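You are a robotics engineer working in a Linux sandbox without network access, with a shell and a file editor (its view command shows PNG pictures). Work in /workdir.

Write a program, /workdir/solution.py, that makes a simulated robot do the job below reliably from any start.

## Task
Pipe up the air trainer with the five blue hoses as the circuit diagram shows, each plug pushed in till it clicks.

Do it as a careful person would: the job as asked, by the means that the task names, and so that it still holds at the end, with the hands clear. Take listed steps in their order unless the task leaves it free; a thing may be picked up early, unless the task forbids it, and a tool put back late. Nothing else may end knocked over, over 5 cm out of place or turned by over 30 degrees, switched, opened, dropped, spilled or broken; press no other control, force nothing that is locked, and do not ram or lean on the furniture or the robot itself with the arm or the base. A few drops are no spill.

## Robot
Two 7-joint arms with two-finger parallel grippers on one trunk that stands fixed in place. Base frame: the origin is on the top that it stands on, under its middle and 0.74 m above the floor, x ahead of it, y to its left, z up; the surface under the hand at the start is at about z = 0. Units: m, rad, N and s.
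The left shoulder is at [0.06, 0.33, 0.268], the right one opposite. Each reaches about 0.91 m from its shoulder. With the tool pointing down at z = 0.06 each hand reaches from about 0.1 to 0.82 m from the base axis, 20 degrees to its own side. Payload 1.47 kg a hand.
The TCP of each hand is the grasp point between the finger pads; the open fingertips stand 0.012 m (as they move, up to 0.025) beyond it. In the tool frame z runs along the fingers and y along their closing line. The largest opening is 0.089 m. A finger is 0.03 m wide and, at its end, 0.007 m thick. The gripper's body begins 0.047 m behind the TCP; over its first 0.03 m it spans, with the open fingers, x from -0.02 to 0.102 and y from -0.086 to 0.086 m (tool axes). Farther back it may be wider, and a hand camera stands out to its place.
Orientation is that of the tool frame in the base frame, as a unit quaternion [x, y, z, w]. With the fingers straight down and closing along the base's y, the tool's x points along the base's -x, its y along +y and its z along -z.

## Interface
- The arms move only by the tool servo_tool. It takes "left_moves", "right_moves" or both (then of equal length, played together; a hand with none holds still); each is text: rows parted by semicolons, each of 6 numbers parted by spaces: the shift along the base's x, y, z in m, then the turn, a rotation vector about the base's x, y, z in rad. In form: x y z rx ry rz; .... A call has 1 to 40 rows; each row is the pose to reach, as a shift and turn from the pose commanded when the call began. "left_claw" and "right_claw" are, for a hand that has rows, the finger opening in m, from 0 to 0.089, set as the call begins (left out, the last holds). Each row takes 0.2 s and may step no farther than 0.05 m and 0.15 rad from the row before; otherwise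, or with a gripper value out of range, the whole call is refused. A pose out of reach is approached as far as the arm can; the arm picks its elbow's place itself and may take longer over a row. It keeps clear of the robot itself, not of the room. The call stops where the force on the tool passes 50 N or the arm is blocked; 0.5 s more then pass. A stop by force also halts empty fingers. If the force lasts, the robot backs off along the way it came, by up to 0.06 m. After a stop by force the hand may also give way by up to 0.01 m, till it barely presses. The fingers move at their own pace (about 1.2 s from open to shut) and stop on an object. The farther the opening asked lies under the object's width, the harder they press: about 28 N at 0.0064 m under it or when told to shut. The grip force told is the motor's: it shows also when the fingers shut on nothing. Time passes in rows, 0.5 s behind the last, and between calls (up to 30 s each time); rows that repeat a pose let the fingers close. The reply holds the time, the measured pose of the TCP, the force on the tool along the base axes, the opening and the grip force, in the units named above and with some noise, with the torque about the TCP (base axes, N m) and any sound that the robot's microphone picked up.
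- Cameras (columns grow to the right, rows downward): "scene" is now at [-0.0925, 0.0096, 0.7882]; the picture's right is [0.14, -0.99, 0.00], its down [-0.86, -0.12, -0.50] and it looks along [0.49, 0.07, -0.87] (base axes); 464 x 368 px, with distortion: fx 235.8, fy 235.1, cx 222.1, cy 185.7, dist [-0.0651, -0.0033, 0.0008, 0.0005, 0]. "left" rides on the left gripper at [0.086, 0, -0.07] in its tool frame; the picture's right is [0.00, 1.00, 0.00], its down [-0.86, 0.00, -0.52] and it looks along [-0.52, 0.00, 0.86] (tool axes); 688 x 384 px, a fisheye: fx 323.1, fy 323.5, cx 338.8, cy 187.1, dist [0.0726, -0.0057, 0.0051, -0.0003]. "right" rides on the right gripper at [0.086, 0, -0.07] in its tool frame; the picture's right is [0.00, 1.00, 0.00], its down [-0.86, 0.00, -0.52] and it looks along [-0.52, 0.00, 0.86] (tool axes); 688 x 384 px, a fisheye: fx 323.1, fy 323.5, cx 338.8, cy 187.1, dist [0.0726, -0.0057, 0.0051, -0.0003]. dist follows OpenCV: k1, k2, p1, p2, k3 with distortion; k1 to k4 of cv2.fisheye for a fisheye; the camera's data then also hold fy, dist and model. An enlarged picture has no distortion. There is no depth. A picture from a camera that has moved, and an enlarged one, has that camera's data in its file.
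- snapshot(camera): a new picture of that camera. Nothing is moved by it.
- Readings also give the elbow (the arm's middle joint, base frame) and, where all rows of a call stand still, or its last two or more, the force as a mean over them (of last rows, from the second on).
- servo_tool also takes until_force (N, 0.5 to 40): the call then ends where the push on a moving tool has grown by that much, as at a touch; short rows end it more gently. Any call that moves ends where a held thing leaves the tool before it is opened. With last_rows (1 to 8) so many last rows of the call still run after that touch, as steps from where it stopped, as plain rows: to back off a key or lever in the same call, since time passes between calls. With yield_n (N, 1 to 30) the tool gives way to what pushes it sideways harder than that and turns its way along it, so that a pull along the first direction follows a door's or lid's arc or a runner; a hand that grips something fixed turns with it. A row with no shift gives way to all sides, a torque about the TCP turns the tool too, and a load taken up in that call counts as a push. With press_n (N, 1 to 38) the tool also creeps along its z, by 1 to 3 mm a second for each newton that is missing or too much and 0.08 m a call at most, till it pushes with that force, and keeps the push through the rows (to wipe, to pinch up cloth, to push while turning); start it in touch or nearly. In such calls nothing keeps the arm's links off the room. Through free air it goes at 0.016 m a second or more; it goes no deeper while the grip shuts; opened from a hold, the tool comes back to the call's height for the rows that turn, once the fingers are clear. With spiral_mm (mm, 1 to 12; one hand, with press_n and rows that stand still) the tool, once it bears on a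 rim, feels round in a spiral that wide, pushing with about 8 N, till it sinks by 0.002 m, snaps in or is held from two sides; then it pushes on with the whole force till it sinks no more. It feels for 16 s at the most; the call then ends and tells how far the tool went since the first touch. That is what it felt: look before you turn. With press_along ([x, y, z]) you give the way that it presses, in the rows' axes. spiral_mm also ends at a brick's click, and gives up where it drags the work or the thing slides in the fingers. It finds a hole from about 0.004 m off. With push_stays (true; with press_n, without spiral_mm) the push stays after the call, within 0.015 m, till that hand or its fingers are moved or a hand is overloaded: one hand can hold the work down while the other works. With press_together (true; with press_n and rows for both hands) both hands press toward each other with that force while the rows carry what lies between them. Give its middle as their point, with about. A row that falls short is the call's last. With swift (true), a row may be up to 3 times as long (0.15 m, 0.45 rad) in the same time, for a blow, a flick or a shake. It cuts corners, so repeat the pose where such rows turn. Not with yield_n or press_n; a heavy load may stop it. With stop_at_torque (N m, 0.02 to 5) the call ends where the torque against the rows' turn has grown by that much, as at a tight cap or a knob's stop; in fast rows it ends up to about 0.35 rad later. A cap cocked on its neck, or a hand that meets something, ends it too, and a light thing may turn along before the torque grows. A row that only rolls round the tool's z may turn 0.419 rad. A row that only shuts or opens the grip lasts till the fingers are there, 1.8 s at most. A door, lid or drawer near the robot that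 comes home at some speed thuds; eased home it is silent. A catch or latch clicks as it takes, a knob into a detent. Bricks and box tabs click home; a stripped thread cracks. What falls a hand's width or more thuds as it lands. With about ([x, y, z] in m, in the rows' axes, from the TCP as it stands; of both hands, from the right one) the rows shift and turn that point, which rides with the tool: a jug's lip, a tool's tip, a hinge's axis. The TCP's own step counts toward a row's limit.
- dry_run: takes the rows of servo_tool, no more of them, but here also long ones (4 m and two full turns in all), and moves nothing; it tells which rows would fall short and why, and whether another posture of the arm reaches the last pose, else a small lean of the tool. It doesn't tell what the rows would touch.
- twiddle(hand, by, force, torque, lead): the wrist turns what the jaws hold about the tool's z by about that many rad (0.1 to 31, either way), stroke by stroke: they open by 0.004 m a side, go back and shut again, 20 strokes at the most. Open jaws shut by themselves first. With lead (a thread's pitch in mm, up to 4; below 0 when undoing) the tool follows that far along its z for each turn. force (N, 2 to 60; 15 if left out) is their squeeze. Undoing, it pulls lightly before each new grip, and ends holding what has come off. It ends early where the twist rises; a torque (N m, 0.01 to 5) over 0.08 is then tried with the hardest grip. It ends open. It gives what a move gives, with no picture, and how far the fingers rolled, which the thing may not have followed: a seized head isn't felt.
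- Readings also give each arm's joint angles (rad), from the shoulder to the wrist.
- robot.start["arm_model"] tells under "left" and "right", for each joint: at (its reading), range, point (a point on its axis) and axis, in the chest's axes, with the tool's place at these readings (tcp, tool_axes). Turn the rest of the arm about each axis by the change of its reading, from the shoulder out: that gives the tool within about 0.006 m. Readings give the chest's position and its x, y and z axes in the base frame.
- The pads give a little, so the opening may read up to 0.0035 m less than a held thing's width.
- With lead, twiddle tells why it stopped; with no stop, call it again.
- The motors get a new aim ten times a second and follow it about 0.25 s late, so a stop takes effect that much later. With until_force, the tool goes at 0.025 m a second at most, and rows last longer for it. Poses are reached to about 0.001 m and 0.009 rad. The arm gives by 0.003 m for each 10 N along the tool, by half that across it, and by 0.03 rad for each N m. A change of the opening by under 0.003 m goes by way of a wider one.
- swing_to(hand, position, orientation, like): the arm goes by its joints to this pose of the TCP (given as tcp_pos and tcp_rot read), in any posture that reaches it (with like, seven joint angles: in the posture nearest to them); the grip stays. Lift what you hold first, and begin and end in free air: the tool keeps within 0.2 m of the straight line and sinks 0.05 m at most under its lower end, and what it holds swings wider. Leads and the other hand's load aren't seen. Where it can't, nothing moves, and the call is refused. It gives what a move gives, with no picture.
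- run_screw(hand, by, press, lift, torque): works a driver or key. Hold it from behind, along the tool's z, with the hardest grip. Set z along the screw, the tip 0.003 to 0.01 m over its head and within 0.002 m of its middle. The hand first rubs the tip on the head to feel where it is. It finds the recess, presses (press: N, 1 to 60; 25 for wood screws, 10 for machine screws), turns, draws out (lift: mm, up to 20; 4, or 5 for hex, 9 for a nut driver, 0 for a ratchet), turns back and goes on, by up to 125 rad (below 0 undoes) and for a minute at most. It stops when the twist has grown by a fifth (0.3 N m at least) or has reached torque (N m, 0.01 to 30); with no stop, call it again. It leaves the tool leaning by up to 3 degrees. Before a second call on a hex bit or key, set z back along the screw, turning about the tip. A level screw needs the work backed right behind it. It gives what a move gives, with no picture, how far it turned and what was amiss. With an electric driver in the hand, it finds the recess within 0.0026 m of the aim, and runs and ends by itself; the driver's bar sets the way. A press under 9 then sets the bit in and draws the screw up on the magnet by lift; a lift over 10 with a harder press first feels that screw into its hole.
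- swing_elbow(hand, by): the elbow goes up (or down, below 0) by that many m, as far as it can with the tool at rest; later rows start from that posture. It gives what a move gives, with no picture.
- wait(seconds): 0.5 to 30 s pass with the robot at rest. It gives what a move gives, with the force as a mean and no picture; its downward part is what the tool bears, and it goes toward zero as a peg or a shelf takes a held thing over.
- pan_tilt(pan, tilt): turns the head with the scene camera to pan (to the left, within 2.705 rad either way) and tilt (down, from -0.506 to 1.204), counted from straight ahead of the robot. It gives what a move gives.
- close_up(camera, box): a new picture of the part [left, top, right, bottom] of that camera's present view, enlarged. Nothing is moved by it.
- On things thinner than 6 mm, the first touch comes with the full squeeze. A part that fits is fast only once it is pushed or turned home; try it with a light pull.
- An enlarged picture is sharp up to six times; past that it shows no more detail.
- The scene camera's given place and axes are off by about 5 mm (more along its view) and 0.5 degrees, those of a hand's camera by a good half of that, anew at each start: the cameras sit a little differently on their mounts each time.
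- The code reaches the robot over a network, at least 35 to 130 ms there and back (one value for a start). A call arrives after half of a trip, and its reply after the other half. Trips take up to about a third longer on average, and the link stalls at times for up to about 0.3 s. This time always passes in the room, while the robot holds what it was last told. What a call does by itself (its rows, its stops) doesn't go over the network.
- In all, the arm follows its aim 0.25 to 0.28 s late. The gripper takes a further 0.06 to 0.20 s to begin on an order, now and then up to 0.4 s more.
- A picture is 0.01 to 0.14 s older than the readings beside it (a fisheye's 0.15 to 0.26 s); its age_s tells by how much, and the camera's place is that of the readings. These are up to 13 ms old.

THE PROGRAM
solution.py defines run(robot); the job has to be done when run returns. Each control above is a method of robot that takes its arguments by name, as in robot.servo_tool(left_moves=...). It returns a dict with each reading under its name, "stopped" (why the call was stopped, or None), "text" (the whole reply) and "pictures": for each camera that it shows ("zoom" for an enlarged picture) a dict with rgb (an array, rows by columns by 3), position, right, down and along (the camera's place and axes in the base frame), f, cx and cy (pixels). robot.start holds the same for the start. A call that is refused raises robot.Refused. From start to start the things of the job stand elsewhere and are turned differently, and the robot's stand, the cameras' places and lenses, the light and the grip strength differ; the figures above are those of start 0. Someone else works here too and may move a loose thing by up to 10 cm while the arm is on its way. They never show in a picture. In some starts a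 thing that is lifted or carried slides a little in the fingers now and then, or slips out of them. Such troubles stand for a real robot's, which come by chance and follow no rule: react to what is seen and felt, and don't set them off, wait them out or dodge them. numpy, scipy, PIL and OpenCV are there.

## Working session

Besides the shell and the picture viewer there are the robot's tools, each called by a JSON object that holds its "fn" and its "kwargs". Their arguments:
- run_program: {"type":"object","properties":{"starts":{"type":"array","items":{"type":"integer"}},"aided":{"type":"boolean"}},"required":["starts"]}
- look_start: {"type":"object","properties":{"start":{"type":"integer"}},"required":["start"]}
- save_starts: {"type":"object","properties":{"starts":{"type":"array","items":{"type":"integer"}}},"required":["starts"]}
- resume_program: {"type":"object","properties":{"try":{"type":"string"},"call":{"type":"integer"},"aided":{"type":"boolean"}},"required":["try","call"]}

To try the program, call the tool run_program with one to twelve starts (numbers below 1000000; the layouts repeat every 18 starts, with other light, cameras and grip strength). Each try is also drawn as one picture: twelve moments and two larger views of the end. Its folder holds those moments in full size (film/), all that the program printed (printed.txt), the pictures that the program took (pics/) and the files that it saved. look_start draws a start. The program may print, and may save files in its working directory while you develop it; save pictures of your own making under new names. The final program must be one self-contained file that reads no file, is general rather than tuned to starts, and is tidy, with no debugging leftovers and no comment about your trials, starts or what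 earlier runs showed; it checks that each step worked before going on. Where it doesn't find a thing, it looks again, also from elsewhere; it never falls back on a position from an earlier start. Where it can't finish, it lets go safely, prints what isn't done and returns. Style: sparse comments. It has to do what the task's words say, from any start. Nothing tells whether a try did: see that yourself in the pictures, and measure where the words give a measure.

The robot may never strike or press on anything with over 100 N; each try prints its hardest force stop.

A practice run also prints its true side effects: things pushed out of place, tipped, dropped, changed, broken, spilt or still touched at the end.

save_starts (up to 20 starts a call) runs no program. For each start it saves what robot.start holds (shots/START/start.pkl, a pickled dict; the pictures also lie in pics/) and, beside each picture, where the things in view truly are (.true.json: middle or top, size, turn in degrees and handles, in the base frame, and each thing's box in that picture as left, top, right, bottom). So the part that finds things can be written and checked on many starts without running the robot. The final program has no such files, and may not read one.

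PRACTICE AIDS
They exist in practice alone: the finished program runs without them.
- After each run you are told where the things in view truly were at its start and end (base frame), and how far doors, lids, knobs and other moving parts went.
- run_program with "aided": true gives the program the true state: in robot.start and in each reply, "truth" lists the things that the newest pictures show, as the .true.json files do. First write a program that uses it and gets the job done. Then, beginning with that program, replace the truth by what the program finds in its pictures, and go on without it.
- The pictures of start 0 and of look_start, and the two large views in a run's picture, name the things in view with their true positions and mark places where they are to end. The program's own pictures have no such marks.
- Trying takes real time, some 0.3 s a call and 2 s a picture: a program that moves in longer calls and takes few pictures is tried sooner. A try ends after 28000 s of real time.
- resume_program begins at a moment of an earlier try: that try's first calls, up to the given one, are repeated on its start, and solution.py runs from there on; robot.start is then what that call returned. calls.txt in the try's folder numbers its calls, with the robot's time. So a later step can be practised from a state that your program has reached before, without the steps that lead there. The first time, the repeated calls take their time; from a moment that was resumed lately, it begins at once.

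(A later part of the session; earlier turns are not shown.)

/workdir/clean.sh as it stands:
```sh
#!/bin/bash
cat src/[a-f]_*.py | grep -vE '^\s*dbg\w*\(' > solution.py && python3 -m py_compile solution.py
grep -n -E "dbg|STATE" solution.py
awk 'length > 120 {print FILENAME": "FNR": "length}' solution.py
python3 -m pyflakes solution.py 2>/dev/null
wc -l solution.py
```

```bash
cd /workdir; rm -rf tmp/src_040; cp -r src tmp/src_040; ./clean.sh; awk '/^# -+ (the trainer|trainer|seeing|pictures)/,0' solution.py >/dev/null; cat src/c_board.py src/d_plugs.py src/d_thicket.py | grep -vE '^\s*dbg\w*\('
```

```text
1776 solution.py
# ---------------------------------------------------------------- table, trainer and diagram

DIAGRAM_SCALE, DIAGRAM_MIDDLE = 1.08, 0.143


def blueness(rgb):
    rgb = np.asarray(rgb, np.float32)
    return (rgb[..., 2] - rgb[..., 0]) / (rgb[..., 2] + rgb[..., 0] + 30)


def greenness(rgb):
    rgb = np.asarray(rgb, np.float32)
    return (2 * rgb[..., 1] - rgb[..., 0] - rgb[..., 2]) / (rgb.sum(-1) + 30)


def peaks(score, floor, size):
    top = (score == cv2.dilate(score, np.ones((size, size), np.uint8))) & (score > floor)
    cells = np.argwhere(top)
    return cells[np.argsort(-score[top])][:, ::-1]


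def find_table(view):
    """The green top's near, far, right and left edges."""
    sheet = Sheet(view, flat_pose(0.35, 0, 0), (0.6, 0.9), 0.004)
    green = cv2.GaussianBlur(greenness(sheet.rgb), (0, 0), 1)
    level = np.percentile(green[sheet.seen], [20, 90]).mean()
    mask = ndimage.binary_opening((green > level) & sheet.seen, iterations=3)
    points = sheet.points[mask]
    if len(points) < 5000:
        raise Trouble("the table is not in view")
    return (*np.percentile(points[:, 0], [0.2, 99.8]), *np.percentile(points[:, 1], [0.2, 99.8]))


def find_rings(sheet, hole, rim, floor):
    """The middles of blue rings round a hole that is not blue."""
    blue = blueness(sheet.rgb)
    reach = int(rim[1] / sheet.cell) + 1
    y, x = np.mgrid[-reach:reach + 1, -reach:reach + 1] * sheet.cell
    radius, sector = np.hypot(x, y), np.floor(np.arctan2(y, x) / (np.pi / 3)) % 6

    def mean(mask):
        return cv2.filter2D(blue, -1, (mask / mask.sum()).astype(np.float32))

    arcs = [mean((radius > rim[0]) & (radius < rim[1]) & (sector == k)) for k in range(6)]
    score = (np.min(arcs, axis=0) - mean(radius < hole)) * sheet.seen
    return peaks(score.astype(np.float32), floor, 2 * reach + 1)[:30]


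def match_layout(found, tolerance, scales=(0.95, 1.05)):
    """Matches 2-D points with the ports: {port index: point index}, and their similarity."""
    points, model = found @ [1, 1j], LAYOUT @ [1, 1j]
    best = (0, None, None)
    for i, j in itertools.permutations(range(len(points)), 2):
        for a, b in itertools.combinations(range(len(model)), 2):
            factor = (points[j] - points[i]) / (model[b] - model[a])
            if scales[0] < abs(factor) < scales[1] and abs(model[b] - model[a]) > 0.09:
                offset = points[i] - factor * model[a]
                misses = np.abs((factor * model + offset)[:, None] - points)
                score = np.maximum(1 - (misses.min(1) / tolerance) ** 2, 0).sum()
                if score > best[0]:
                    pairs = {k: int(row.argmin()) for k, row in enumerate(misses) if row.min() < tolerance}
                    best = (score, pairs, (offset, factor))
    return best[1] or {}, best[2]


def port_points(board):
    return carry(board, np.column_stack([LAYOUT, np.full(len(LAYOUT), PORT_Z)]))


def find_board(view, around, half=(0.26, 0.36), least=7):
    """The trainer's rough pose, or None."""
    sheet = Sheet(view, flat_pose(*around, 0, PORT_Z), half, 0.0008)
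    rings = sheet.point(find_rings(sheet, 0.0028, (0.0042, 0.0068), 0.03))
    pairs, fit = match_layout(rings[:, :2], 0.006)
    if len(pairs) < least:
        return None
    return flat_pose(fit[0].real, fit[0].imag, np.angle(fit[1]))


def track_board(first, then, view, board):
    """The trainer's pose in view, near board, from a first view in which it stood at then; or None."""
    def picture(view, frame, more, cell):
        return Sheet(view, shifted(frame, UP * BLOCK_Z), BOARD_HALF - 0.01 + more, cell).rgb.mean(-1)

    for cell, reach, sweep in ((0.003, 0.12, 0.55), (0.001, 0.007, 0.04)):
        pattern, fits = picture(first, then, 0, cell), []
        for yaw in np.linspace(-sweep, sweep, 21):
            frame = board @ flat_pose(0, 0, yaw)
            scores = cv2.matchTemplate(picture(view, frame, reach, cell), pattern, cv2.TM_CCOEFF_NORMED)
            _, score, _, place = cv2.minMaxLoc(scores)
            fits.append((score, frame @ flat_pose(*np.array(place) * cell - reach, 0)))
        score, board = max(fits, key=lambda fit: fit[0])
    return board if score > 0.5 else None


def centre_hole(view, guess):
    """The middle of a port's mouth near guess, or None if its rim is not seen whole."""
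    blue = blueness(view.rgb)
    spokes = np.array([heading(a) for a in np.linspace(0, 2 * np.pi, 36, endpoint=False)])
    radii = np.arange(0.0015, 0.0065, 0.0001)
    design = np.column_stack([spokes[:, :2], np.ones(len(spokes))])
    middle = np.array(guess, float)
    for _ in range(4):
        profile = sample(blue, view.project(middle + spokes[:, None] * radii[:, None]))
        rise = np.maximum(np.gradient(profile, axis=1), 0) ** 2 + 1e-12
        rim = rise @ radii / rise.sum(1)
        fit = np.linalg.lstsq(design, rim, rcond=None)[0]
        middle[:2] += fit[:2]
    round_enough = np.std(design @ fit - rim) < 0.0004 and 0.0034 < fit[2] < 0.0048
    return middle if round_enough and view.sees(middle, 6) else None


def sight_ports(view, board):
    """{port index: pixel} for the open ports in a hand camera's view."""
    sheet = Sheet(view, shifted(board, UP * PORT_Z), BOARD_HALF + 0.03, 0.0006)
    rings = sheet.point(find_rings(sheet, 0.0028, (0.0044, 0.0066), 0.05))
    pairs, _ = match_layout(rings[:, :2], 0.003)
    holes = {k: centre_hole(view, rings[i]) for k, i in pairs.items()}
    expected = port_points(board)
    return {k: view.project(hole) for k, hole in holes.items()
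            if hole is not None and np.linalg.norm(hole - expected[k]) < 0.03}


def fit_survey(sightings, board):
    """The trainer's pose and both hand cameras' mounts, from (hand, tool, picture, pixels) sightings."""
    def unpack(x):
        return flat_pose(*x[:3]), dict(zip(SIDES, x[3:].reshape(2, 6)))

    def misses(x):
        frame, mounts = unpack(x)
        ports = port_points(frame)
        seen = [(View(picture, tool @ lens(mounts[hand])).project(ports[list(pixels)]) - list(pixels.values()))
                / picture["f"] for hand, tool, picture, pixels in sightings]
        return np.concatenate([np.concatenate(seen).ravel(), x[3:] * 0.2]) * 1000

    start = np.concatenate([board[:2, 3], [bearing(board[:3, 0])], np.zeros(12)])
    fit = least_squares(misses, start, loss="soft_l1", x_scale=1e-3)
    return *unpack(fit.x), np.median(np.abs(fit.fun))


def diagram_face(card):
    """The drawing's frame, laid out like the trainer's: x up the card, y to the left."""
    return card @ pose(turn([0, CARD_LEAN - np.pi / 2, 0]), [0, 0, 0]) @ flat_pose(DIAGRAM_MIDDLE, 0, 0)


def read_diagram(view, guess):
    """The card's pose and the pairs of ports that its lines join, or None."""
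    sheet = Sheet(view, diagram_face(guess), (0.24, 0.36), 0.0008)
    cells = find_rings(sheet, 0.006, (0.0088, 0.013), 0.02)
    pairs, _ = match_layout((cells - sheet.middle) * sheet.cell, 0.012, (0.85, 1.35))
    if len(pairs) < 8:
        return None
    pixels = view.project(sheet.point(cells[list(pairs.values())]))
    drawn = np.column_stack([LAYOUT * DIAGRAM_SCALE, np.zeros(len(LAYOUT))])

    def misses(x):
        return (view.project(carry(diagram_face(flat_pose(*x)), drawn[list(pairs)])) - pixels).ravel()

    card = flat_pose(*least_squares(misses, [*guess[:2, 3], 0], loss="soft_l1").x)
    sheet = Sheet(view, diagram_face(card), (0.125, 0.185), 0.0006)
    blue = cv2.GaussianBlur(blueness(sheet.rgb), (0, 0), 1)
    paper, ink = np.percentile(blue, [50, 99])
    circles = sheet.cell_of(carry(sheet.frame, drawn))
    apart = np.linalg.norm(sheet.cell_of(sheet.points)[..., None, :] - circles, axis=-1) * sheet.cell
    for share in (0.5, 0.35, 0.65):
        lines, count = ndimage.label((blue > paper + share * (ink - paper)) & (apart.min(-1) > 0.016),
                                     np.ones((3, 3)))
        ends = [np.flatnonzero(apart[lines == k].min(0) < 0.018) for k in range(1, count + 1)]
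        joined = [pair for pair in ends if len(pair) == 2]
        if sorted(k for pair in joined for k in pair) == list(range(len(PORTS))):
            return card, [tuple(list(PORTS)[k] for k in pair) for pair in joined]
    return None


# ---------------------------------------------------------------- plugs and hoses

def ramp(value, low, high):
    return np.clip((value - low) / (high - low), 0, 1)


def surface(stations, radii, across=7):
    """Samples of a round part: place along the axis, across the line of sight and toward the eye."""
    side = np.linspace(-0.92, 0.92, across)
    return np.array([[x, r * s, r * np.sqrt(1 - s * s)] for x, r in zip(stations, radii) for s in side])


SHAPES = {
    "sleeve": surface(np.linspace(-0.0195, -0.0005, 11), [0.004, 0.0055] + [PLUG_R] * 9),
    "metal": surface(np.linspace(0.0005, 0.0195, 11), [0.0054] * 4 + [0.0028] * 7, 5),
    "hose": surface(np.linspace(-0.028, -0.021, 5), [0.0013] * 5, 3),
}


class Tones:
    """How much each pixel of a view looks like a plug's sleeve, its metal or a hose."""

    def __init__(self, view):
        self.view = view
        rgb = view.rgb.astype(np.float32)
        green, light = cv2.GaussianBlur(greenness(rgb), (0, 0), 0.8), rgb.mean(-1)
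        table = green > 0.75 * np.percentile(green, 90)
        shade = (cv2.GaussianBlur(light * table, (0, 0), 30) + 0.01 * np.median(light[table])) / (
            cv2.GaussianBlur(table.astype(np.float32), (0, 0), 30) + 0.01)
        hose = ramp(blueness(rgb) - np.median(blueness(rgb[table])), 0.08, 0.36)
        green /= np.median(green[table])
        sleeve = ramp(green, 0.8, 0.3) * ramp(light / shade, 0.9, 0.55) * (1 - hose)
        metal = ramp(green, 0.9, 0.35) * ramp(light / shade, 0.42, 0.68) * (1 - hose)
        self.maps = {"sleeve": sleeve, "metal": metal, "hose": hose}

    def read(self, what, points):
        return sample(self.maps[what], self.view.project(points))

    def match(self, centres, ways):
        """For plugs at centres that point along ways: how well sleeve, metal and hose fit."""
        across = np.cross(ways, self.view.eye - centres)
        across /= np.linalg.norm(across, axis=-1, keepdims=True)
        basis = np.stack([ways, across, np.cross(across, ways)], -2)
        return np.array([self.read(what, centres[..., None, :] + shape @ basis).mean(-1)
                         for what, shape in SHAPES.items()])

    def refine(self, plug):
        """The best fit of a lying plug near plug, or None if it is poor."""
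        def parts(x):
            return self.match(np.array([x[0], x[1], PLUG_R]), heading(x[2]))

        start = np.array([*plug[:2, 3], bearing(plug[:3, 0])])
        simplex = start + np.vstack([np.zeros(3), np.diag([0.002, 0.002, 0.15])])
        best = minimize(lambda x: -parts(x) @ [2, 1, 0.4], start, method="Nelder-Mead",
                        options={"initial_simplex": simplex, "xatol": 1e-4, "fatol": 1e-4}).x
        plug = flat_pose(*best, PLUG_R)
        beside = [self.read("sleeve", carry(plug, [[x, y, 0] for x in (-0.015, -0.01, -0.005)])).mean()
                  for y in (-0.011, 0.011)]
        return plug if np.all(parts(best) > [0.6, 0.2, 0.35]) and min(beside) < 0.5 else None

    def plugs(self, around, half):
        """The plugs that lie within half of around."""
        sheet = Sheet(self.view, flat_pose(*around[:2], 0, PLUG_R), half, 0.001)
        dark, hose = (self.read(what, sheet.points).astype(np.float32) * sheet.seen for what in ("sleeve", "hose"))
        blobs = cv2.GaussianBlur(dark, (0, 0), 4) - cv2.GaussianBlur(dark, (0, 0), 12)
        near_hose = cv2.dilate(hose, np.ones((37, 37), np.uint8)) > 0.6
        bulky = cv2.dilate(cv2.erode(cv2.blur(dark, (5, 5)), np.ones((21, 21))), np.ones((29, 29))) > 0.3
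        ways = np.array([heading(a) for a in np.linspace(-np.pi, np.pi, 36, endpoint=False)])
        found = []
        for spot in sheet.point(peaks(blobs * near_hose * ~bulky, 0.25, 11)[:30]):
            centres = spot + ways * SLEEVE / 2
            fits = np.prod(self.match(centres, ways), axis=0)
            best = np.argmax(fits)
            plug = self.refine(flat_pose(*centres[best, :2], bearing(ways[best]))) if fits[best] > 0.02 else None
            if plug is not None and all(gap(plug, other)[0] > 0.008 for other in found):
                found.append(plug)
        return found

    def follow(self, plug):
        """The course of the hose behind a lying plug, a point every TRACE_STEP."""
        course = [carry(plug, [-SLEEVE, 0, HOSE_R - PLUG_R])]
        angle, bends = bearing(-plug[:3, 0]), np.linspace(-0.6, 0.6, 25)
        reach = np.linspace(0.003, 0.012, 4)[:, None]
        while len(course) * TRACE_STEP < 1.2 * HOSE_LENGTH:
            ways = np.array([heading(angle + bend) for bend in bends])
            blue = self.read("hose", course[-1] + ways[:, None] * reach)
            best = np.argmax(blue.mean(1) - 0.4 * bends ** 2)
            if blue[best].max() < 0.4 or not self.view.sees(course[-1]):
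                break
            angle += bends[best]
            course.append(course[-1] + ways[best] * TRACE_STEP)
        return np.array(course)

    def clutter(self, frame, xs, ys, kinds=SHAPES):
        """Whether anything shows at these places of a frame."""
        points = carry(frame, [[x, y, 0] for x in xs for y in ys])
        return max(self.read(what, points).max() for what in kinds) > 0.7


def rim(x, radius, side):
    """Points on the upper (side 1) or lower arc of a circle round the plug's axis."""
    return [[x, radius * np.sin(a), side * radius * np.cos(a)] for a in np.linspace(-0.8, 0.8, 7)]


def outline_score(view, plugs):
    """How well the ends of sleeve and tip fall on edges, for plug poses seen from above their axis."""
    facing = np.sign(carry(inverse(plugs[0]), view.eye)[0])
    rims = [(1.0, rim(TIP, 0.002, -facing)), (1.0, rim(0, PLUG_R, 1)), (1.0, rim(-SLEEVE, 0.0043, facing)),
            (0.7 * (facing < 0), rim(-SLEEVE, HOSE_R, 1))]
    rims += [(-0.5, rim(x, PLUG_R, 1)) for x in (-0.002, -0.004, -0.007, -0.010)]
    weights, points = map(np.array, zip(*rims))
    points = np.einsum("nij,rpj->nrpi", plugs[:, :3, :3], points) + plugs[:, None, None, :3, 3]
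    blur = 0.00015 * view.focal[0] / np.linalg.norm(plugs[0, :3, 3] - view.eye)
    tone = cv2.GaussianBlur(np.log(view.rgb.astype(np.float32) + 12), (0, 0), blur)
    edge = np.linalg.norm(np.gradient(tone, axis=0), axis=-1) * blur
    return sample(edge / (edge + 0.08), view.project(points)).mean(-1) @ weights


def pitched(plug, moves):
    """The plug moved within its x-z plane by rows of (x, z, pitch)."""
    frames = np.tile(np.eye(4), (len(moves), 1, 1))
    frames[:, :3, :3] = Rotation.from_rotvec(moves[:, 2:] * [0, 1, 0]).as_matrix()
    frames[:, [0, 2], 3] = moves[:, :2]
    return plug @ frames


def fit_held(views, plug):
    """Where a plug really sits between flat fingers that should hold it at plug, and the fit's score."""
    best, reach = np.zeros(3), np.array([0.006, 0.005, 0.25])
    for count in (27, 11, 9):
        steps = np.linspace(-1, 1, count)
        moves = best + np.array(list(itertools.product(steps, repeat=3))) * reach
        score = sum(outline_score(view, pitched(plug, moves)) for view in views)
        score -= ((moves / [0.012, 0.012, 0.6]) ** 2).sum(1)
        best, reach = moves[np.argmax(score)], reach * 3 / count
    return pitched(plug, best[None])[0], score.max() / len(views)


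# ---------------------------------------------------------------- hoses in space

BENDS = np.array([bend * heading(2 * np.pi * k / count)[:2]
                  for bend, count in ((0, 1), (0.12, 6), (0.32, 8), (0.65, 10), (1.3, 10)) for k in range(count)])
ASKEW = np.array([0.48, 0.6, 0.64])


def plug_top(port):
    return port + UP * (PLUG_TOP - PORT_Z)


def past_fingers(view):
    """Where a hand camera's view shows the room, not the shut fingers or the picture's rim."""
    rows, cols = np.indices(view.rgb.shape[:2])
    u, v = (cols - view.centre[0]) / view.focal[0], (rows - view.centre[1]) / view.focal[1]
    clear = (v < 0.07) | (np.abs(u) > 0.066 + 0.2 * v + 1.2 * np.maximum(v - 0.3, 0))
    return np.pad(clear[2:-2, 2:-2], 2).astype(np.float32)


def sure_part(course, proof):
    """A traced course as far as the views bear it out."""
    return course[:np.argmax(np.cumsum([0, *proof - 0.17])) + 1]


class Thicket:
    """The hoses on and round the trainer, traced through several views of the hands' cameras."""

    def __init__(self, views):
        self.views = views
        self.blue = [cv2.GaussianBlur(blueness(view.rgb), (0, 0), 0.7) for view in views]
        self.clear = [past_fingers(view) for view in views]
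        self.known = np.zeros((0, 3))

    def evidence(self, points, ways):
        """How well the views agree that a tube runs through points along ways."""
        total, count = np.zeros(len(points)), np.zeros(len(points))
        for view, blue, clear in zip(self.views, self.blue, self.clear):
            across = np.cross(ways, view.eye - points)
            across *= 2.2 * HOSE_R / (np.linalg.norm(across, axis=-1, keepdims=True) + 1e-9)
            middle = view.project(points)
            aside = view.project(points + across) - middle
            core, one, other = sample(blue, np.array([middle, middle + aside, middle - aside]))
            seen = sample(clear, middle)
            total += seen * ramp(core, 0.2, 0.45) * np.tanh(np.maximum(core - (one + other) / 2 + 0.03, 0) / 0.25)
            count += seen
        return (total / np.maximum(count + 0.3, 3.5)) ** 2

    def trace(self, start, way, length=HOSE_LENGTH, goal=None):
        """The likeliest course of a tube that leaves start along way; and each step's evidence."""
        cost = 0.5 * np.arctan(np.linalg.norm(BENDS, axis=1)) ** 2
        ways = np.array([unit([*bend, 0.5]) for bend in BENDS]) @ axes(way, ASKEW).T
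        courses, scores, proofs = np.tile(start, (len(ways), 1, 1)), -cost, np.zeros((len(ways), 0))
        for left in np.arange(length - TRACE_STEP, -1e-6, -TRACE_STEP):
            first = np.cross(ways, ASKEW)
            first /= np.linalg.norm(first, axis=1, keepdims=True)
            parent = np.repeat(np.arange(len(ways)), len(BENDS))
            ways = (ways[:, None] + BENDS @ np.stack([first, np.cross(ways, first)], 1)).reshape(-1, 3)
            ways /= np.linalg.norm(ways, axis=1, keepdims=True)
            points = courses[parent, -1] + ways * TRACE_STEP
            proof = self.evidence(points, ways)
            scores = scores[parent] + proof - np.resize(cost, len(parent))
            if goal is not None:
                scores -= 100 * np.maximum(np.linalg.norm(points - goal, axis=1) - left - 0.01, 0)
            order = np.argsort(-scores)
            cells = np.round(np.column_stack([points / 0.002, ways / 0.4]))[order] @ 301.0 ** np.arange(6)
            keep = order[np.sort(np.unique(cells, return_index=True)[1])[:300]]
            courses, points, ways = courses[parent[keep]], points[keep, None], ways[keep]
            again = (np.linalg.norm(courses[:, :-3] - points, axis=-1) < 0.0035).any(1)
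            scores = scores[keep] - again * proof[keep]
            proofs = np.column_stack([proofs[parent[keep]], proof[keep]])
            courses = np.concatenate([courses, points], 1)
        return courses[np.argmax(scores)], proofs[np.argmax(scores)]

    def is_open(self, port):
        """Whether the far side of a port's blue rim shows, and no tube rises from where its plug would end."""
        rims = []
        for view, blue, clear in zip(self.views, self.blue, self.clear):
            rim = view.project([port + heading(bearing(port - view.eye) + aside) * 0.0055 for aside in (-0.4, 0, 0.4)])
            if sample(clear, rim).min() > 0.9:
                rims.append(sample(blue, rim).mean())
        return len(rims) > 3 and np.percentile(rims, 25) - self.trace(plug_top(port), UP, 0.015)[1].mean() > 0.15

    def learn(self, one, other):
        """Notes the course of the hose between two ports, and blots it out of the views."""
        ends = [plug_top(port) for port in (one, other)]
        traces = [self.trace(start, UP, goal=goal) for start, goal in (ends, ends[::-1])]
        poorer, better = sorted(traces, key=lambda trace: trace[1].sum())
        for course, proof in (better, (poorer[0], poorer[1][:8])):
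            sure = np.flatnonzero(proof > 0.25)
            self.known = np.vstack([self.known, course[sure + 1]])
            for view, clear in zip(self.views, self.clear):
                pixels = np.round(view.project(course)).astype(int).tolist()
                for i in sure:
                    cv2.line(clear, pixels[i], pixels[i + 1], 0, 5)

    def leaving(self, port):
        """The course of the hose that is plugged into port, from its far end on."""
        return sure_part(*self.trace(plug_top(port), UP))[::-1]

    def stray(self, board, plugged):
        """The course of a hose that lies on the trainer and comes out of none of the plugged ports, or None."""
        grid = carry(board, np.mgrid[-0.12:0.12:0.003, -0.175:0.175:0.003, 0.017:0.08:0.003].reshape(3, -1).T)
        grid = grid[cKDTree(np.vstack([self.known, port_points(board)])).query(grid)[0] > 0.016]
        ways = np.array([heading(angle) for angle in np.arange(4) * np.pi / 4])
        proofs = np.array([self.evidence(grid, way) for way in ways])
        for _ in range(4):
            way, i = np.unravel_index(np.argmax(proofs), proofs.shape)
            course = sure_part(*self.trace(grid[i], ways[way]))
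            if len(course) > 2:
                course = sure_part(*self.trace(course[-1], unit(course[-3] - course[-1])))
            rooted = any(np.linalg.norm(course - plug_top(port), axis=1).min() < 0.008 for port in plugged)
            if len(course) * TRACE_STEP > 0.5 * HOSE_LENGTH and not rooted:
                return course
            proofs[:, cKDTree(np.vstack([course, grid[i]])).query(grid)[0] < 0.016] = 0
        return None
```

```bash
cd /workdir; ./clean.sh; cp solution.py tmp/solution_041.py; grep -nE "open\(|pickle|truth|print\(|import " solution.py; grep -n "#" solution.py | cut -c1-150
```

```text
1776 solution.py
7:import collections
8:import contextlib
9:import itertools
11:import cv2
12:import numpy as np
13:from scipy import ndimage
14:from scipy.optimize import least_squares, minimize
15:from scipy.spatial import cKDTree
16:from scipy.spatial.transform import Rotation
974:    def is_open(self, port):
1263:        out = {name for name in self.plugged if thicket.is_open(self.ports[name])}
1756:                print(f"Trying again: {trouble}.")
1774:        print(f"Not done: {trouble}. " + (f"Without a plug: {empty}." if empty else "The plugs are unchecked."))
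1776:        print("All five hoses have clicked in at both ends.")
21:# The trainer, in its own frame: x away from the operator, y to the left.
31:BLOCKS = np.array([  # lowest and highest corner: cylinder, supply, main valve, button valve, red button
37:# A plug's frame has its origin between sleeve and nut, and x toward the tip.
55:# ---------------------------------------------------------------- geometry
215:# ---------------------------------------------------------------- arms
228:# Places to try between two postures: each joint's share of its way, and a step aside from there.
543:        # The same place of the elbow, with the shoulder turned half round.
589:# ---------------------------------------------------------------- table, trainer and diagram
763:# ---------------------------------------------------------------- plugs and hoses
901:# ---------------------------------------------------------------- hoses in space
1018:# ---------------------------------------------------------------- the job
1020:# The plug in the tool's frame: across the fingers by its nut, or sticking out of them by its sleeve.
1026:# A hose held by its upright plug: how far aside its other end hangs, and at what height that meets the table.
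1027:# Lowered slowly, the end brushes the table and stops swinging.
1035:# A hand's views of the trainer: the aim (ahead, outward), the camera's place from there, and the picture's top.
1174:    # -------- looking round
1315:    # -------- handling
1504:            # The taker follows the plug only as far as leaves room for the giver's hand.
1541:                # A hand that gives way after a stop can draw the plug up a little.
1732:        # From the near left on, so that the arcs of earlier hoses are out of the way of later ones.
```

{"fn": "run_program", "kwargs": {"starts": [504,505,506,507,508,509,510,511,512,513,514,515]}}

```text
start 504: the program ran to its end; ended at 1139 s after 553 calls; force stops 0; side effects: none; picture: runs/041_start504/film.png
truly, at the start (base frame, m): air hose middle [0.314, 0.615, 0.003]; hose plug middle [0.211, 0.602, 0.006], turned 87.0 degrees; hose plug middle [0.213, 0.638, 0.006], turned -93.0 degrees; air hose middle [0.413, 0.539, 0.003]; hose plug middle [0.309, 0.538, 0.006], turned 81.0 degrees; hose plug middle [0.314, 0.573, 0.006], turned -99.0 degrees; air hose middle [0.345, -0.418, 0.003]; hose plug middle [0.238, -0.42, 0.006], turned 68.0 degrees; hose plug middle [0.252, -0.387, 0.006], turned -112.0 degrees; air hose middle [0.504, -0.419, 0.003]; hose plug middle [0.419, -0.479, 0.006], turned 115.0 degrees; hose plug middle [0.404, -0.446, 0.006], turned -67.0 degrees; air hose middle [0.582, -0.277, 0.003]; hose plug middle [0.602, -0.175, 0.006], turned -21.0 degrees; hose plug middle [0.635, -0.188, 0.006], turned 159.0 degrees; circuit diagram middle [0.6, 0.107, 0.133], turned -88.0 degrees
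truly, at the end (base frame, m): air hose middle [0.386, 0.019, 0.068]; hose plug middle [0.418, 0.078, 0.066], turned 100.0 degrees; hose plug middle [0.356, 0.017, 0.066], turned 74.0 degrees; air hose middle [0.394, 0.12, 0.085]; hose plug middle [0.344, 0.065, 0.066], turned -63.0 degrees; hose plug middle [0.383, 0.224, 0.066], turned 164.0 degrees; air hose middle [0.28, 0.148, 0.084]; hose plug middle [0.255, 0.116, 0.066], turned -15.0 degrees; hose plug middle [0.321, 0.163, 0.066], turned -87.0 degrees; air hose middle [0.208, 0.222, 0.077]; hose plug middle [0.249, 0.248, 0.066], turned 92.0 degrees; hose plug middle [0.244, 0.16, 0.066], turned 131.0 degrees; air hose middle [0.33, 0.19, 0.082]; hose plug middle [0.332, 0.114, 0.066], turned -106.0 degrees; hose plug middle [0.297, 0.26, 0.066], turned 40.0 degrees
truly, parts that move: red air button slides from 0 (shut) to 3 (open) mm: -0 at the start, -0 to -0 on the way, -0 at the end
All five hoses have clicked in at both ends.

start 505: the program ran to its end; ended at 1252 s after 589 calls; force stops 0; side effects: none; picture: runs/041_start505/film.png
truly, at the start (base frame, m): air hose middle [0.349, 0.512, 0.003]; hose plug middle [0.245, 0.52, 0.006], turned 75.0 degrees; hose plug middle [0.254, 0.555, 0.006], turned -105.0 degrees; air hose middle [0.425, 0.447, 0.003]; hose plug middle [0.324, 0.424, 0.006], turned 93.0 degrees; hose plug middle [0.322, 0.461, 0.006], turned -88.0 degrees; air hose middle [0.239, -0.537, 0.007]; hose plug middle [0.135, -0.531, 0.006], turned 72.0 degrees; hose plug middle [0.146, -0.497, 0.006], turned -107.0 degrees; air hose middle [0.303, -0.553, 0.003]; hose plug middle [0.206, -0.514, 0.006], turned 57.0 degrees; hose plug middle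 [0.225, -0.483, 0.006], turned -123.0 degrees; air hose middle [0.496, -0.352, 0.003]; hose plug middle [0.466, -0.252, 0.006], turned 7.0 degrees; hose plug middle [0.502, -0.248, 0.006], turned -173.0 degrees; circuit diagram middle [0.553, 0.002, 0.133], turned -92.0 degrees
truly, at the end (base frame, m): air hose middle [0.21, -0.131, 0.09]; hose plug middle [0.185, -0.099, 0.066], turned -79.0 degrees; hose plug middle [0.271, -0.08, 0.066], turned 129.0 degrees; air hose middle [0.255, 0.039, 0.09]; hose plug middle [0.319, 0.062, 0.066], turned -163.0 degrees; hose plug middle [0.201, -0.051, 0.066], turned -45.0 degrees; air hose middle [0.261, 0.073, 0.086]; hose plug middle [0.217, -0.004, 0.066], turned -108.0 degrees; hose plug middle [0.266, 0.138, 0.066], turned 40.0 degrees; air hose middle [0.21, 0.098, 0.074]; hose plug middle [0.167, 0.082, 0.066], turned -79.0 degrees; hose plug middle [0.218, 0.154, 0.066], turned -146.0 degrees; air hose middle [0.187, 0.094, 0.102]; hose plug middle [0.153, 0.039, 0.066], turned 161.0 degrees; hose plug middle [0.233, 0.043, 0.066], turned 70.0 degrees
truly, parts that move: red air button slides from 0 (shut) to 3 (open) mm: -0 at the start, -0 to -0 on the way, -0 at the end
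Trying again: the left hand ended 0.001 m and 0.00 rad short (stopped in row 7 (left hand): the held thing left the tool; the commanded pose is now the measured one).
All five hoses have clicked in at both ends.

start 506: the program ran to its end; ended at 1136 s after 563 calls; force stops 0; side effects: none; picture: runs/041_start506/film.png
truly, at the start (base frame, m): air hose middle [0.34, 0.493, 0.003]; hose plug middle [0.234, 0.503, 0.006], turned 62.0 degrees; hose plug middle [0.251, 0.535, 0.006], turned -118.0 degrees; air hose middle [0.495, 0.386, 0.003]; hose plug middle [0.399, 0.425, 0.006], turned 58.0 degrees; hose plug middle [0.418, 0.456, 0.006], turned -129.0 degrees; air hose middle [0.272, -0.366, 0.003]; hose plug middle [0.193, -0.434, 0.006], turned 121.0 degrees; hose plug middle [0.174, -0.403, 0.006], turned -59.0 degrees; air hose middle [0.302, -0.548, 0.003]; hose plug middle [0.198, -0.55, 0.006], turned 81.0 degrees; hose plug middle [0.204, -0.514, 0.006], turned -99.0 degrees; air hose middle [0.455, -0.384, 0.003]; hose plug middle [0.498, -0.289, 0.006], turned -35.0 degrees; hose plug middle [0.528, -0.31, 0.006], turned 145.0 degrees; air trainer middle [0.316, 0.005, 0.029], turned -78.0 degrees
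truly, at the end (base frame, m): air hose middle [0.349, -0.109, 0.075]; hose plug middle [0.34, -0.108, 0.066], turned -78.0 degrees; hose plug middle [0.404, -0.047, 0.066], turned 99.0 degrees; air hose middle [0.381, -0.005, 0.09]; hose plug middle [0.33, -0.058, 0.066], turned -68.0 degrees; hose plug middle [0.373, 0.099, 0.067], turned 160.0 degrees; air hose middle [0.326, 0.086, 0.092]; hose plug middle [0.319, -0.009, 0.066], turned -137.0 degrees; hose plug middle [0.287, 0.137, 0.066], turned 80.0 degrees; air hose middle [0.246, 0.054, 0.073]; hose plug middle [0.238, 0.126, 0.066], turned 61.0 degrees; hose plug middle [0.232, 0.038, 0.066], turned 161.0 degrees; air hose middle [0.241, 0.057, 0.105]; hose plug middle [0.308, 0.039, 0.067], turned -92.0 degrees; hose plug middle [0.241, -0.006, 0.066], turned 41.0 degrees
truly, parts that move: red air button slides from 0 (shut) to 3 (open) mm: -0 at the start, -0 to -0 on the way, -0 at the end
All five hoses have clicked in at both ends.

start 507: the program ran to its end; ended at 1220 s after 582 calls; force stops 0; side effects: none; picture: runs/041_start507/film.png
truly, at the start (base frame, m): air hose middle [0.277, 0.558, 0.003]; hose plug middle [0.173, 0.568, 0.006], turned 75.0 degrees; hose plug middle [0.183, 0.603, 0.006], turned -106.0 degrees; air hose middle [0.383, 0.511, 0.004]; hose plug middle [0.279, 0.511, 0.006], turned 80.0 degrees; hose plug middle [0.285, 0.547, 0.006], turned 63.0 degrees; air hose middle [0.262, -0.314, 0.003]; hose plug middle [0.177, -0.374, 0.006], turned 116.0 degrees; hose plug middle [0.162, -0.342, 0.006], turned -64.0 degrees; air hose middle [0.366, -0.457, 0.003]; hose plug middle [0.262, -0.451, 0.006], turned 77.0 degrees; hose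 plug middle [0.27, -0.416, 0.006], turned -103.0 degrees; air hose middle [0.565, -0.358, 0.003]; hose plug middle [0.533, -0.259, 0.006], turned 8.0 degrees; hose plug middle [0.569, -0.254, 0.006], turned -172.0 degrees; red air button middle [0.224, -0.069, 0.052], slid to -0.0 (shut 0.0, open 0.003)
truly, at the end (base frame, m): air hose middle [0.317, -0.134, 0.079]; hose plug middle [0.379, -0.073, 0.066], turned -59.0 degrees; hose plug middle [0.306, -0.121, 0.066], turned 151.0 degrees; air hose middle [0.35, -0.021, 0.082]; hose plug middle [0.373, 0.077, 0.066], turned -58.0 degrees; hose plug middle [0.304, -0.071, 0.066], turned 116.0 degrees; air hose middle [0.314, 0.064, 0.075]; hose plug middle [0.296, 0.129, 0.066], turned -134.0 degrees; hose plug middle [0.302, -0.021, 0.066], turned 91.0 degrees; air hose middle [0.242, 0.059, 0.102]; hose plug middle [0.3, 0.029, 0.066], turned -99.0 degrees; hose plug middle [0.226, -0.004, 0.066], turned 62.0 degrees; air hose middle [0.241, 0.046, 0.08]; hose plug middle [0.246, 0.127, 0.066], turned 39.0 degrees; hose plug middle [0.225, 0.041, 0.066], turned 156.0 degrees
truly, parts that move: red air button slides from 0 (shut) to 3 (open) mm: -0 at the start, -0 to -0 on the way, -0 at the end
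All five hoses have clicked in at both ends.

start 508: the program ran to its end; ended at 1207 s after 609 calls; force stops 0; side effects: none; picture: runs/041_start508/film.png
truly, at the start (base frame, m): air hose middle [0.408, 0.445, 0.003]; hose plug middle [0.308, 0.419, 0.006], turned -83.0 degrees; hose plug middle [0.304, 0.456, 0.006], turned -86.0 degrees; air hose middle [0.366, 0.394, 0.004]; hose plug middle [0.274, 0.344, 0.006], turned 109.0 degrees; hose plug middle [0.263, 0.378, 0.006], turned -69.0 degrees; air hose middle [0.234, -0.582, 0.004]; hose plug middle [0.14, -0.611, 0.006], turned 112.0 degrees; hose plug middle [0.127, -0.578, 0.006], turned -68.0 degrees; air hose middle [0.314, -0.533, 0.003]; hose plug middle [0.226, -0.59, 0.006], turned 114.0 degrees; hose plug middle [0.212, -0.557, 0.006], turned -67.0 degrees; air hose middle [0.491, -0.488, 0.003]; hose plug middle [0.5, -0.384, 0.006], turned -15.0 degrees; circuit diagram middle [0.551, -0.126, 0.133], turned -95.0 degrees; air trainer middle [0.284, -0.088, 0.029], turned -84.0 degrees
truly, at the end (base frame, m): air hose middle [0.325, -0.073, 0.074]; hose plug middle [0.291, -0.152, 0.066], turned 110.0 degrees; hose plug middle [0.351, -0.001, 0.066], turned 36.0 degrees; air hose middle [0.326, -0.2, 0.07]; hose plug middle [0.295, -0.202, 0.066], turned -140.0 degrees; hose plug middle [0.366, -0.15, 0.066], turned -80.0 degrees; air hose middle [0.235, 0.002, 0.073]; hose plug middle [0.205, -0.045, 0.066], turned -145.0 degrees; hose plug middle [0.221, 0.042, 0.066], turned 46.0 degrees; air hose middle [0.229, -0.045, 0.068]; hose plug middle [0.281, -0.053, 0.066], turned 86.0 degrees; hose plug middle [0.209, -0.09, 0.066], turned 156.0 degrees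; air hose middle [0.303, -0.01, 0.092]; hose plug middle [0.286, -0.103, 0.066], turned -145.0 degrees; hose plug middle [0.271, 0.047, 0.066], turned 34.0 degrees; red air button middle [0.211, -0.155, 0.052], slid to -0.0 (shut 0.0, open 0.003)
truly, parts that move: red air button slides from 0 (shut) to 3 (open) mm: -0 at the start, -0 to -0 on the way, -0 at the end
Trying again: the left fingers missed the hose at [0.37 0.36].
All five hoses have clicked in at both ends.

start 509: the program ran to its end; ended at 1280 s after 601 calls; force stops 0; side effects: none; picture: runs/041_start509/film.png
truly, at the start (base frame, m): air hose middle [0.438, 0.543, 0.003]; hose plug middle [0.335, 0.527, 0.006], turned 89.0 degrees; hose plug middle [0.335, 0.563, 0.006], turned -91.0 degrees; air hose middle [0.421, 0.468, 0.003]; hose plug middle [0.32, 0.444, 0.006], turned 94.0 degrees; hose plug middle [0.318, 0.48, 0.006], turned -86.0 degrees; air hose middle [0.233, -0.552, 0.003]; hose plug middle [0.13, -0.538, 0.006], turned 72.0 degrees; hose plug middle [0.141, -0.503, 0.006], turned -108.0 degrees; air hose middle [0.415, -0.599, 0.002]; hose plug middle [0.315, -0.585, 0.006], turned 80.0 degrees; hose plug middle [0.32, -0.548, 0.006], turned 72.0 degrees; air hose middle [0.52, -0.367, 0.003]; hose plug middle [0.497, -0.265, 0.006], turned 3.0 degrees; hose plug middle [0.533, -0.264, 0.006], turned -178.0 degrees; circuit diagram middle [0.56, -0.001, 0.133], turned -91.0 degrees
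truly, at the end (base frame, m): air hose middle [0.242, -0.193, 0.091]; hose plug middle [0.214, -0.161, 0.066], turned -75.0 degrees; hose plug middle [0.299, -0.14, 0.066], turned 140.0 degrees; air hose middle [0.282, -0.021, 0.086]; hose plug middle [0.344, 0.003, 0.066], turned -166.0 degrees; hose plug middle [0.229, -0.113, 0.066], turned -45.0 degrees; air hose middle [0.291, 0.009, 0.081]; hose plug middle [0.244, -0.066, 0.066], turned -109.0 degrees; hose plug middle [0.289, 0.078, 0.066], turned 51.0 degrees; air hose middle [0.198, 0.092, 0.076]; hose plug middle [0.241, 0.092, 0.066], turned 52.0 degrees; hose plug middle [0.192, 0.019, 0.066], turned 71.0 degrees; air hose middle [0.204, 0.02, 0.089]; hose plug middle [0.178, -0.024, 0.066], turned -47.0 degrees; hose plug middle [0.259, -0.018, 0.066], turned -104.0 degrees
truly, parts that move: red air button slides from 0 (shut) to 3 (open) mm: -0 at the start, -0 to -0 on the way, -0 at the end
Trying again: the right fingers missed the hose at [ 0.52 -0.44].
All five hoses have clicked in at both ends.

start 510: the program ran to its end; ended at 1230 s after 574 calls; force stops 0; side effects: none; picture: runs/041_start510/film.png
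truly, at the start (base frame, m): air hose middle [0.319, 0.478, 0.003]; hose plug middle [0.222, 0.439, 0.006], turned 102.0 degrees; hose plug middle [0.215, 0.474, 0.006], turned -78.0 degrees; air hose middle [0.443, 0.41, 0.003]; hose plug middle [0.345, 0.374, 0.006], turned 100.0 degrees; hose plug middle [0.338, 0.41, 0.006], turned -80.0 degrees; air hose middle [0.312, -0.506, 0.005]; hose plug middle [0.194, -0.5, 0.006], turned 81.0 degrees; hose plug middle [0.235, -0.456, 0.006], turned 78.0 degrees; air hose middle [0.347, -0.524, 0.003]; hose plug middle [0.263, -0.584, 0.006], turned 115.0 degrees; hose plug middle [0.247, -0.552, 0.006], turned 106.0 degrees; air hose middle [0.534, -0.491, 0.003]; hose plug middle [0.525, -0.387, 0.006], turned -5.0 degrees; hose plug middle [0.561, -0.39, 0.006], turned 175.0 degrees; air trainer middle [0.285, -0.053, 0.029], turned -87.0 degrees
truly, at the end (base frame, m): air hose middle [0.321, -0.174, 0.067]; hose plug middle [0.291, -0.168, 0.066], turned -88.0 degrees; hose plug middle [0.364, -0.119, 0.066], turned -69.0 degrees; air hose middle [0.32, -0.024, 0.091]; hose plug middle [0.289, -0.117, 0.066], turned 117.0 degrees; hose plug middle [0.357, 0.031, 0.066], turned 32.0 degrees; air hose middle [0.308, 0.015, 0.086]; hose plug middle [0.286, -0.067, 0.066], turned -148.0 degrees; hose plug middle [0.279, 0.082, 0.066], turned 35.0 degrees; air hose middle [0.227, 0.001, 0.08]; hose plug middle [0.229, 0.08, 0.066], turned 39.0 degrees; hose plug middle [0.208, -0.006, 0.066], turned 153.0 degrees; air hose middle [0.226, -0.005, 0.101]; hose plug middle [0.284, -0.018, 0.066], turned 81.0 degrees; hose plug middle [0.21, -0.051, 0.066], turned 161.0 degrees
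truly, parts that move: red air button slides from 0 (shut) to 3 (open) mm: -0 at the start, -0 to -0 on the way, -0 at the end
All five hoses have clicked in at both ends.

start 511: the program ran to its end; ended at 1240 s after 587 calls; force stops 0; side effects: none; picture: runs/041_start511/film.png
truly, at the start (base frame, m): air hose middle [0.221, 0.47, 0.003]; hose plug middle [0.128, 0.518, 0.006], turned 55.0 degrees; hose plug middle [0.15, 0.547, 0.006], turned 52.0 degrees; air hose middle [0.273, 0.466, 0.005]; hose plug middle [0.18, 0.424, 0.006], turned -75.0 degrees; hose plug middle [0.167, 0.454, 0.006], turned 90.0 degrees; air hose middle [0.184, -0.449, 0.003]; hose plug middle [0.08, -0.459, 0.006], turned 86.0 degrees; hose plug middle [0.083, -0.423, 0.006], turned -94.0 degrees; air hose middle [0.185, -0.579, 0.003]; hose plug middle [0.08, -0.584, 0.006], turned 83.0 degrees; hose plug middle [0.085, -0.548, 0.006], turned -97.0 degrees; air hose middle [0.461, -0.398, 0.003]; hose plug middle [0.453, -0.295, 0.006], turned -5.0 degrees; hose plug middle [0.489, -0.298, 0.006], turned 174.0 degrees; circuit diagram middle [0.503, -0.039, 0.133], turned -88.0 degrees
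truly, at the end (base frame, m): air hose middle [0.218, -0.111, 0.069]; hose plug middle [0.187, -0.106, 0.066], turned -158.0 degrees; hose plug middle [0.269, -0.074, 0.066], turned -68.0 degrees; air hose middle [0.237, 0.033, 0.085]; hose plug middle [0.294, 0.074, 0.066], turned -132.0 degrees; hose plug middle [0.196, -0.056, 0.066], turned -57.0 degrees; air hose middle [0.206, 0.046, 0.093]; hose plug middle [0.23, 0.141, 0.066], turned 34.0 degrees; hose plug middle [0.204, -0.007, 0.066], turned 110.0 degrees; air hose middle [0.131, 0.107, 0.074]; hose plug middle [0.18, 0.149, 0.066], turned 27.0 degrees; hose plug middle [0.141, 0.07, 0.067], turned 113.0 degrees; air hose middle [0.161, 0.068, 0.103]; hose plug middle [0.134, 0.025, 0.066], turned -42.0 degrees; hose plug middle [0.213, 0.042, 0.066], turned -117.0 degrees
truly, parts that move: red air button slides from 0 (shut) to 3 (open) mm: -0 at the start, -0 to -0 on the way, -0 at the end
All five hoses have clicked in at both ends.

start 512: the program ran to its end; ended at 1206 s after 580 calls; force stops 0; side effects: none; picture: runs/041_start512/film.png
truly, at the start (base frame, m): air hose middle [0.397, 0.512, 0.003]; hose plug middle [0.293, 0.511, 0.006], turned -101.0 degrees; hose plug middle [0.299, 0.547, 0.006], turned -100.0 degrees; air hose middle [0.25, 0.499, 0.003]; hose plug middle [0.166, 0.489, 0.006], turned 118.0 degrees; hose plug middle [0.149, 0.521, 0.006], turned -63.0 degrees; air hose middle [0.232, -0.457, 0.003]; hose plug middle [0.13, -0.475, 0.006], turned 90.0 degrees; hose plug middle [0.13, -0.439, 0.006], turned -90.0 degrees; air hose middle [0.377, -0.591, 0.003]; hose plug middle [0.273, -0.588, 0.006], turned 78.0 degrees; hose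 plug middle [0.281, -0.552, 0.006], turned 79.0 degrees; air hose middle [0.432, -0.411, 0.003]; hose plug middle [0.441, -0.307, 0.006], turned -15.0 degrees; hose plug middle [0.476, -0.317, 0.006], turned 165.0 degrees; circuit diagram middle [0.503, 0.025, 0.133], turned -85.0 degrees
truly, at the end (base frame, m): air hose middle [0.28, 0.021, 0.083]; hose plug middle [0.282, 0.125, 0.066], turned -49.0 degrees; hose plug middle [0.227, -0.029, 0.066], turned 119.0 degrees; air hose middle [0.235, -0.078, 0.078]; hose plug middle [0.234, -0.078, 0.066], turned 6.0 degrees; hose plug middle [0.302, -0.024, 0.066], turned 105.0 degrees; air hose middle [0.226, 0.103, 0.071]; hose plug middle [0.221, 0.021, 0.066], turned -83.0 degrees; hose plug middle [0.201, 0.17, 0.066], turned 33.0 degrees; air hose middle [0.152, 0.089, 0.072]; hose plug middle [0.151, 0.163, 0.067], turned 67.0 degrees; hose plug middle [0.138, 0.076, 0.066], turned 157.0 degrees; air hose middle [0.183, 0.072, 0.093]; hose plug middle [0.144, 0.031, 0.066], turned -19.0 degrees; hose plug middle [0.214, 0.071, 0.066], turned -116.0 degrees
truly, parts that move: red air button slides from 0 (shut) to 3 (open) mm: -0 at the start, -0 to -0 on the way, -0 at the end
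All five hoses have clicked in at both ends.

start 513: the program ran to its end; ended at 1194 s after 573 calls; force stops 0; side effects: none; picture: runs/041_start513/film.png
truly, at the start (base frame, m): air hose middle [0.385, 0.603, 0.003]; hose plug middle [0.288, 0.565, 0.006], turned 102.0 degrees; hose plug middle [0.281, 0.6, 0.006], turned -78.0 degrees; air hose middle [0.325, 0.514, 0.003]; hose plug middle [0.221, 0.51, 0.006], turned 82.0 degrees; hose plug middle [0.226, 0.546, 0.006], turned -98.0 degrees; air hose middle [0.243, -0.445, 0.008]; hose plug middle [0.139, -0.432, 0.006], turned 70.0 degrees; hose plug middle [0.151, -0.398, 0.006], turned 71.0 degrees; air hose middle [0.326, -0.414, 0.003]; hose plug middle [0.234, -0.462, 0.006], turned 107.0 degrees; hose plug middle [0.223, -0.428, 0.006], turned -77.0 degrees; air hose middle [0.54, -0.346, 0.003]; hose plug middle [0.512, -0.246, 0.006], turned 6.0 degrees; hose plug middle [0.548, -0.242, 0.006], turned -174.0 degrees; circuit diagram middle [0.55, 0.012, 0.133], turned -93.0 degrees
truly, at the end (base frame, m): air hose middle [0.25, -0.091, 0.082]; hose plug middle [0.216, -0.064, 0.066], turned -42.0 degrees; hose plug middle [0.299, -0.034, 0.066], turned 121.0 degrees; air hose middle [0.295, 0.016, 0.084]; hose plug middle [0.226, -0.015, 0.066], turned -68.0 degrees; hose plug middle [0.326, 0.114, 0.066], turned 138.0 degrees; air hose middle [0.192, 0.105, 0.076]; hose plug middle [0.244, 0.083, 0.066], turned 69.0 degrees; hose plug middle [0.165, 0.067, 0.066], turned 148.0 degrees; air hose middle [0.266, 0.112, 0.072]; hose plug middle [0.235, 0.034, 0.066], turned -100.0 degrees; hose plug middle [0.262, 0.181, 0.066], turned 34.0 degrees; air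 hose middle [0.214, 0.145, 0.072]; hose plug middle [0.173, 0.111, 0.066], turned -101.0 degrees; hose plug middle [0.213, 0.191, 0.066], turned 33.0 degrees
truly, parts that move: red air button slides from 0 (shut) to 3 (open) mm: -0 at the start, -0 to -0 on the way, -0 at the end
All five hoses have clicked in at both ends.

start 514: the program ran to its end; ended at 997 s after 511 calls; force stops 0; side effects: none; picture: runs/041_start514/film.png
truly, at the start (base frame, m): air hose middle [0.472, 0.588, 0.004]; hose plug middle [0.372, 0.562, 0.006], turned -79.0 degrees; hose plug middle [0.368, 0.597, 0.006], turned -85.0 degrees; air hose middle [0.37, 0.542, 0.003]; hose plug middle [0.277, 0.497, 0.006], turned 106.0 degrees; hose plug middle [0.267, 0.532, 0.006], turned -74.0 degrees; air hose middle [0.415, -0.361, 0.003]; hose plug middle [0.34, -0.434, 0.006], turned 125.0 degrees; hose plug middle [0.32, -0.404, 0.006], turned -56.0 degrees; air hose middle [0.327, -0.47, 0.003]; hose plug middle [0.243, -0.52, 0.006], turned 127.0 degrees; hose plug middle [0.222, -0.491, 0.006], turned -54.0 degrees; air hose middle [0.546, -0.398, 0.003]; hose plug middle [0.51, -0.3, 0.006], turned 10.0 degrees; hose plug middle [0.546, -0.294, 0.006], turned -170.0 degrees; air trainer middle [0.309, 0.051, 0.029], turned -74.0 degrees
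truly, at the end (base frame, m): air hose middle [0.335, -0.052, 0.074]; hose plug middle [0.341, -0.06, 0.066], turned -16.0 degrees; hose plug middle [0.401, 0.005, 0.066], turned 106.0 degrees; air hose middle [0.375, 0.045, 0.086]; hose plug middle [0.327, -0.012, 0.066], turned -63.0 degrees; hose plug middle [0.359, 0.148, 0.066], turned -179.0 degrees; air hose middle [0.245, 0.138, 0.079]; hose plug middle [0.223, 0.078, 0.066], turned -106.0 degrees; hose plug middle [0.223, 0.166, 0.066], turned 50.0 degrees; air hose middle [0.26, 0.069, 0.084]; hose plug middle [0.299, 0.084, 0.066], turned 81.0 degrees; hose plug middle [0.236, 0.034, 0.066], turned 168.0 degrees; air hose middle [0.308, 0.117, 0.07]; hose plug middle [0.313, 0.036, 0.066], turned -71.0 degrees; hose plug middle [0.271, 0.18, 0.066], turned 34.0 degrees
truly, parts that move: red air button slides from 0 (shut) to 3 (open) mm: -0 at the start, -0 to -0 on the way, -0 at the end
All five hoses have clicked in at both ends.

start 515: the program ran to its end; ended at 1235 s after 592 calls; force stops 0; side effects: none; picture: runs/041_start515/film.png
truly, at the start (base frame, m): air hose middle [0.23, 0.491, 0.003]; hose plug middle [0.128, 0.516, 0.006], turned 67.0 degrees; air hose middle [0.331, 0.431, 0.004]; hose plug middle [0.228, 0.442, 0.006], turned 74.0 degrees; hose plug middle [0.238, 0.476, 0.006], turned 54.0 degrees; air hose middle [0.285, -0.386, 0.003]; hose plug middle [0.191, -0.432, 0.006], turned 106.0 degrees; hose plug middle [0.181, -0.397, 0.006], turned -74.0 degrees; air hose middle [0.3, -0.544, 0.003]; hose plug middle [0.202, -0.51, 0.006], turned 61.0 degrees; hose plug middle [0.219, -0.479, 0.006], turned -119.0 degrees; air hose middle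 [0.503, -0.399, 0.003]; hose plug middle [0.521, -0.296, 0.006], turned -20.0 degrees; hose plug middle [0.555, -0.308, 0.006], turned 160.0 degrees; circuit diagram middle [0.557, -0.013, 0.133], turned -88.0 degrees; air trainer middle [0.228, -0.019, 0.029], turned -110.0 degrees
truly, at the end (base frame, m): air hose middle [0.222, -0.138, 0.07]; hose plug middle [0.275, -0.109, 0.067], turned 129.0 degrees; hose plug middle [0.189, -0.127, 0.066], turned 61.0 degrees; air hose middle [0.281, -0.058, 0.085]; hose plug middle [0.206, -0.08, 0.066], turned -47.0 degrees; hose plug middle [0.326, 0.031, 0.066], turned 131.0 degrees; air hose middle [0.237, 0.021, 0.09]; hose plug middle [0.223, -0.033, 0.066], turned -48.0 degrees; hose plug middle [0.274, 0.108, 0.066], turned -132.0 degrees; air hose middle [0.197, 0.06, 0.072]; hose plug middle [0.227, 0.125, 0.066], turned 39.0 degrees; hose plug middle [0.174, 0.054, 0.066], turned 126.0 degrees; air hose middle [0.193, 0.05, 0.102]; hose plug middle [0.24, 0.014, 0.066], turned 69.0 degrees; hose plug middle [0.159, 0.011, 0.066], turned 130.0 degrees
truly, parts that move: red air button slides from 0 (shut) to 3 (open) mm: -0 at the start, -0 to -0 on the way, -0 at the end
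All five hoses have clicked in at both ends.
```

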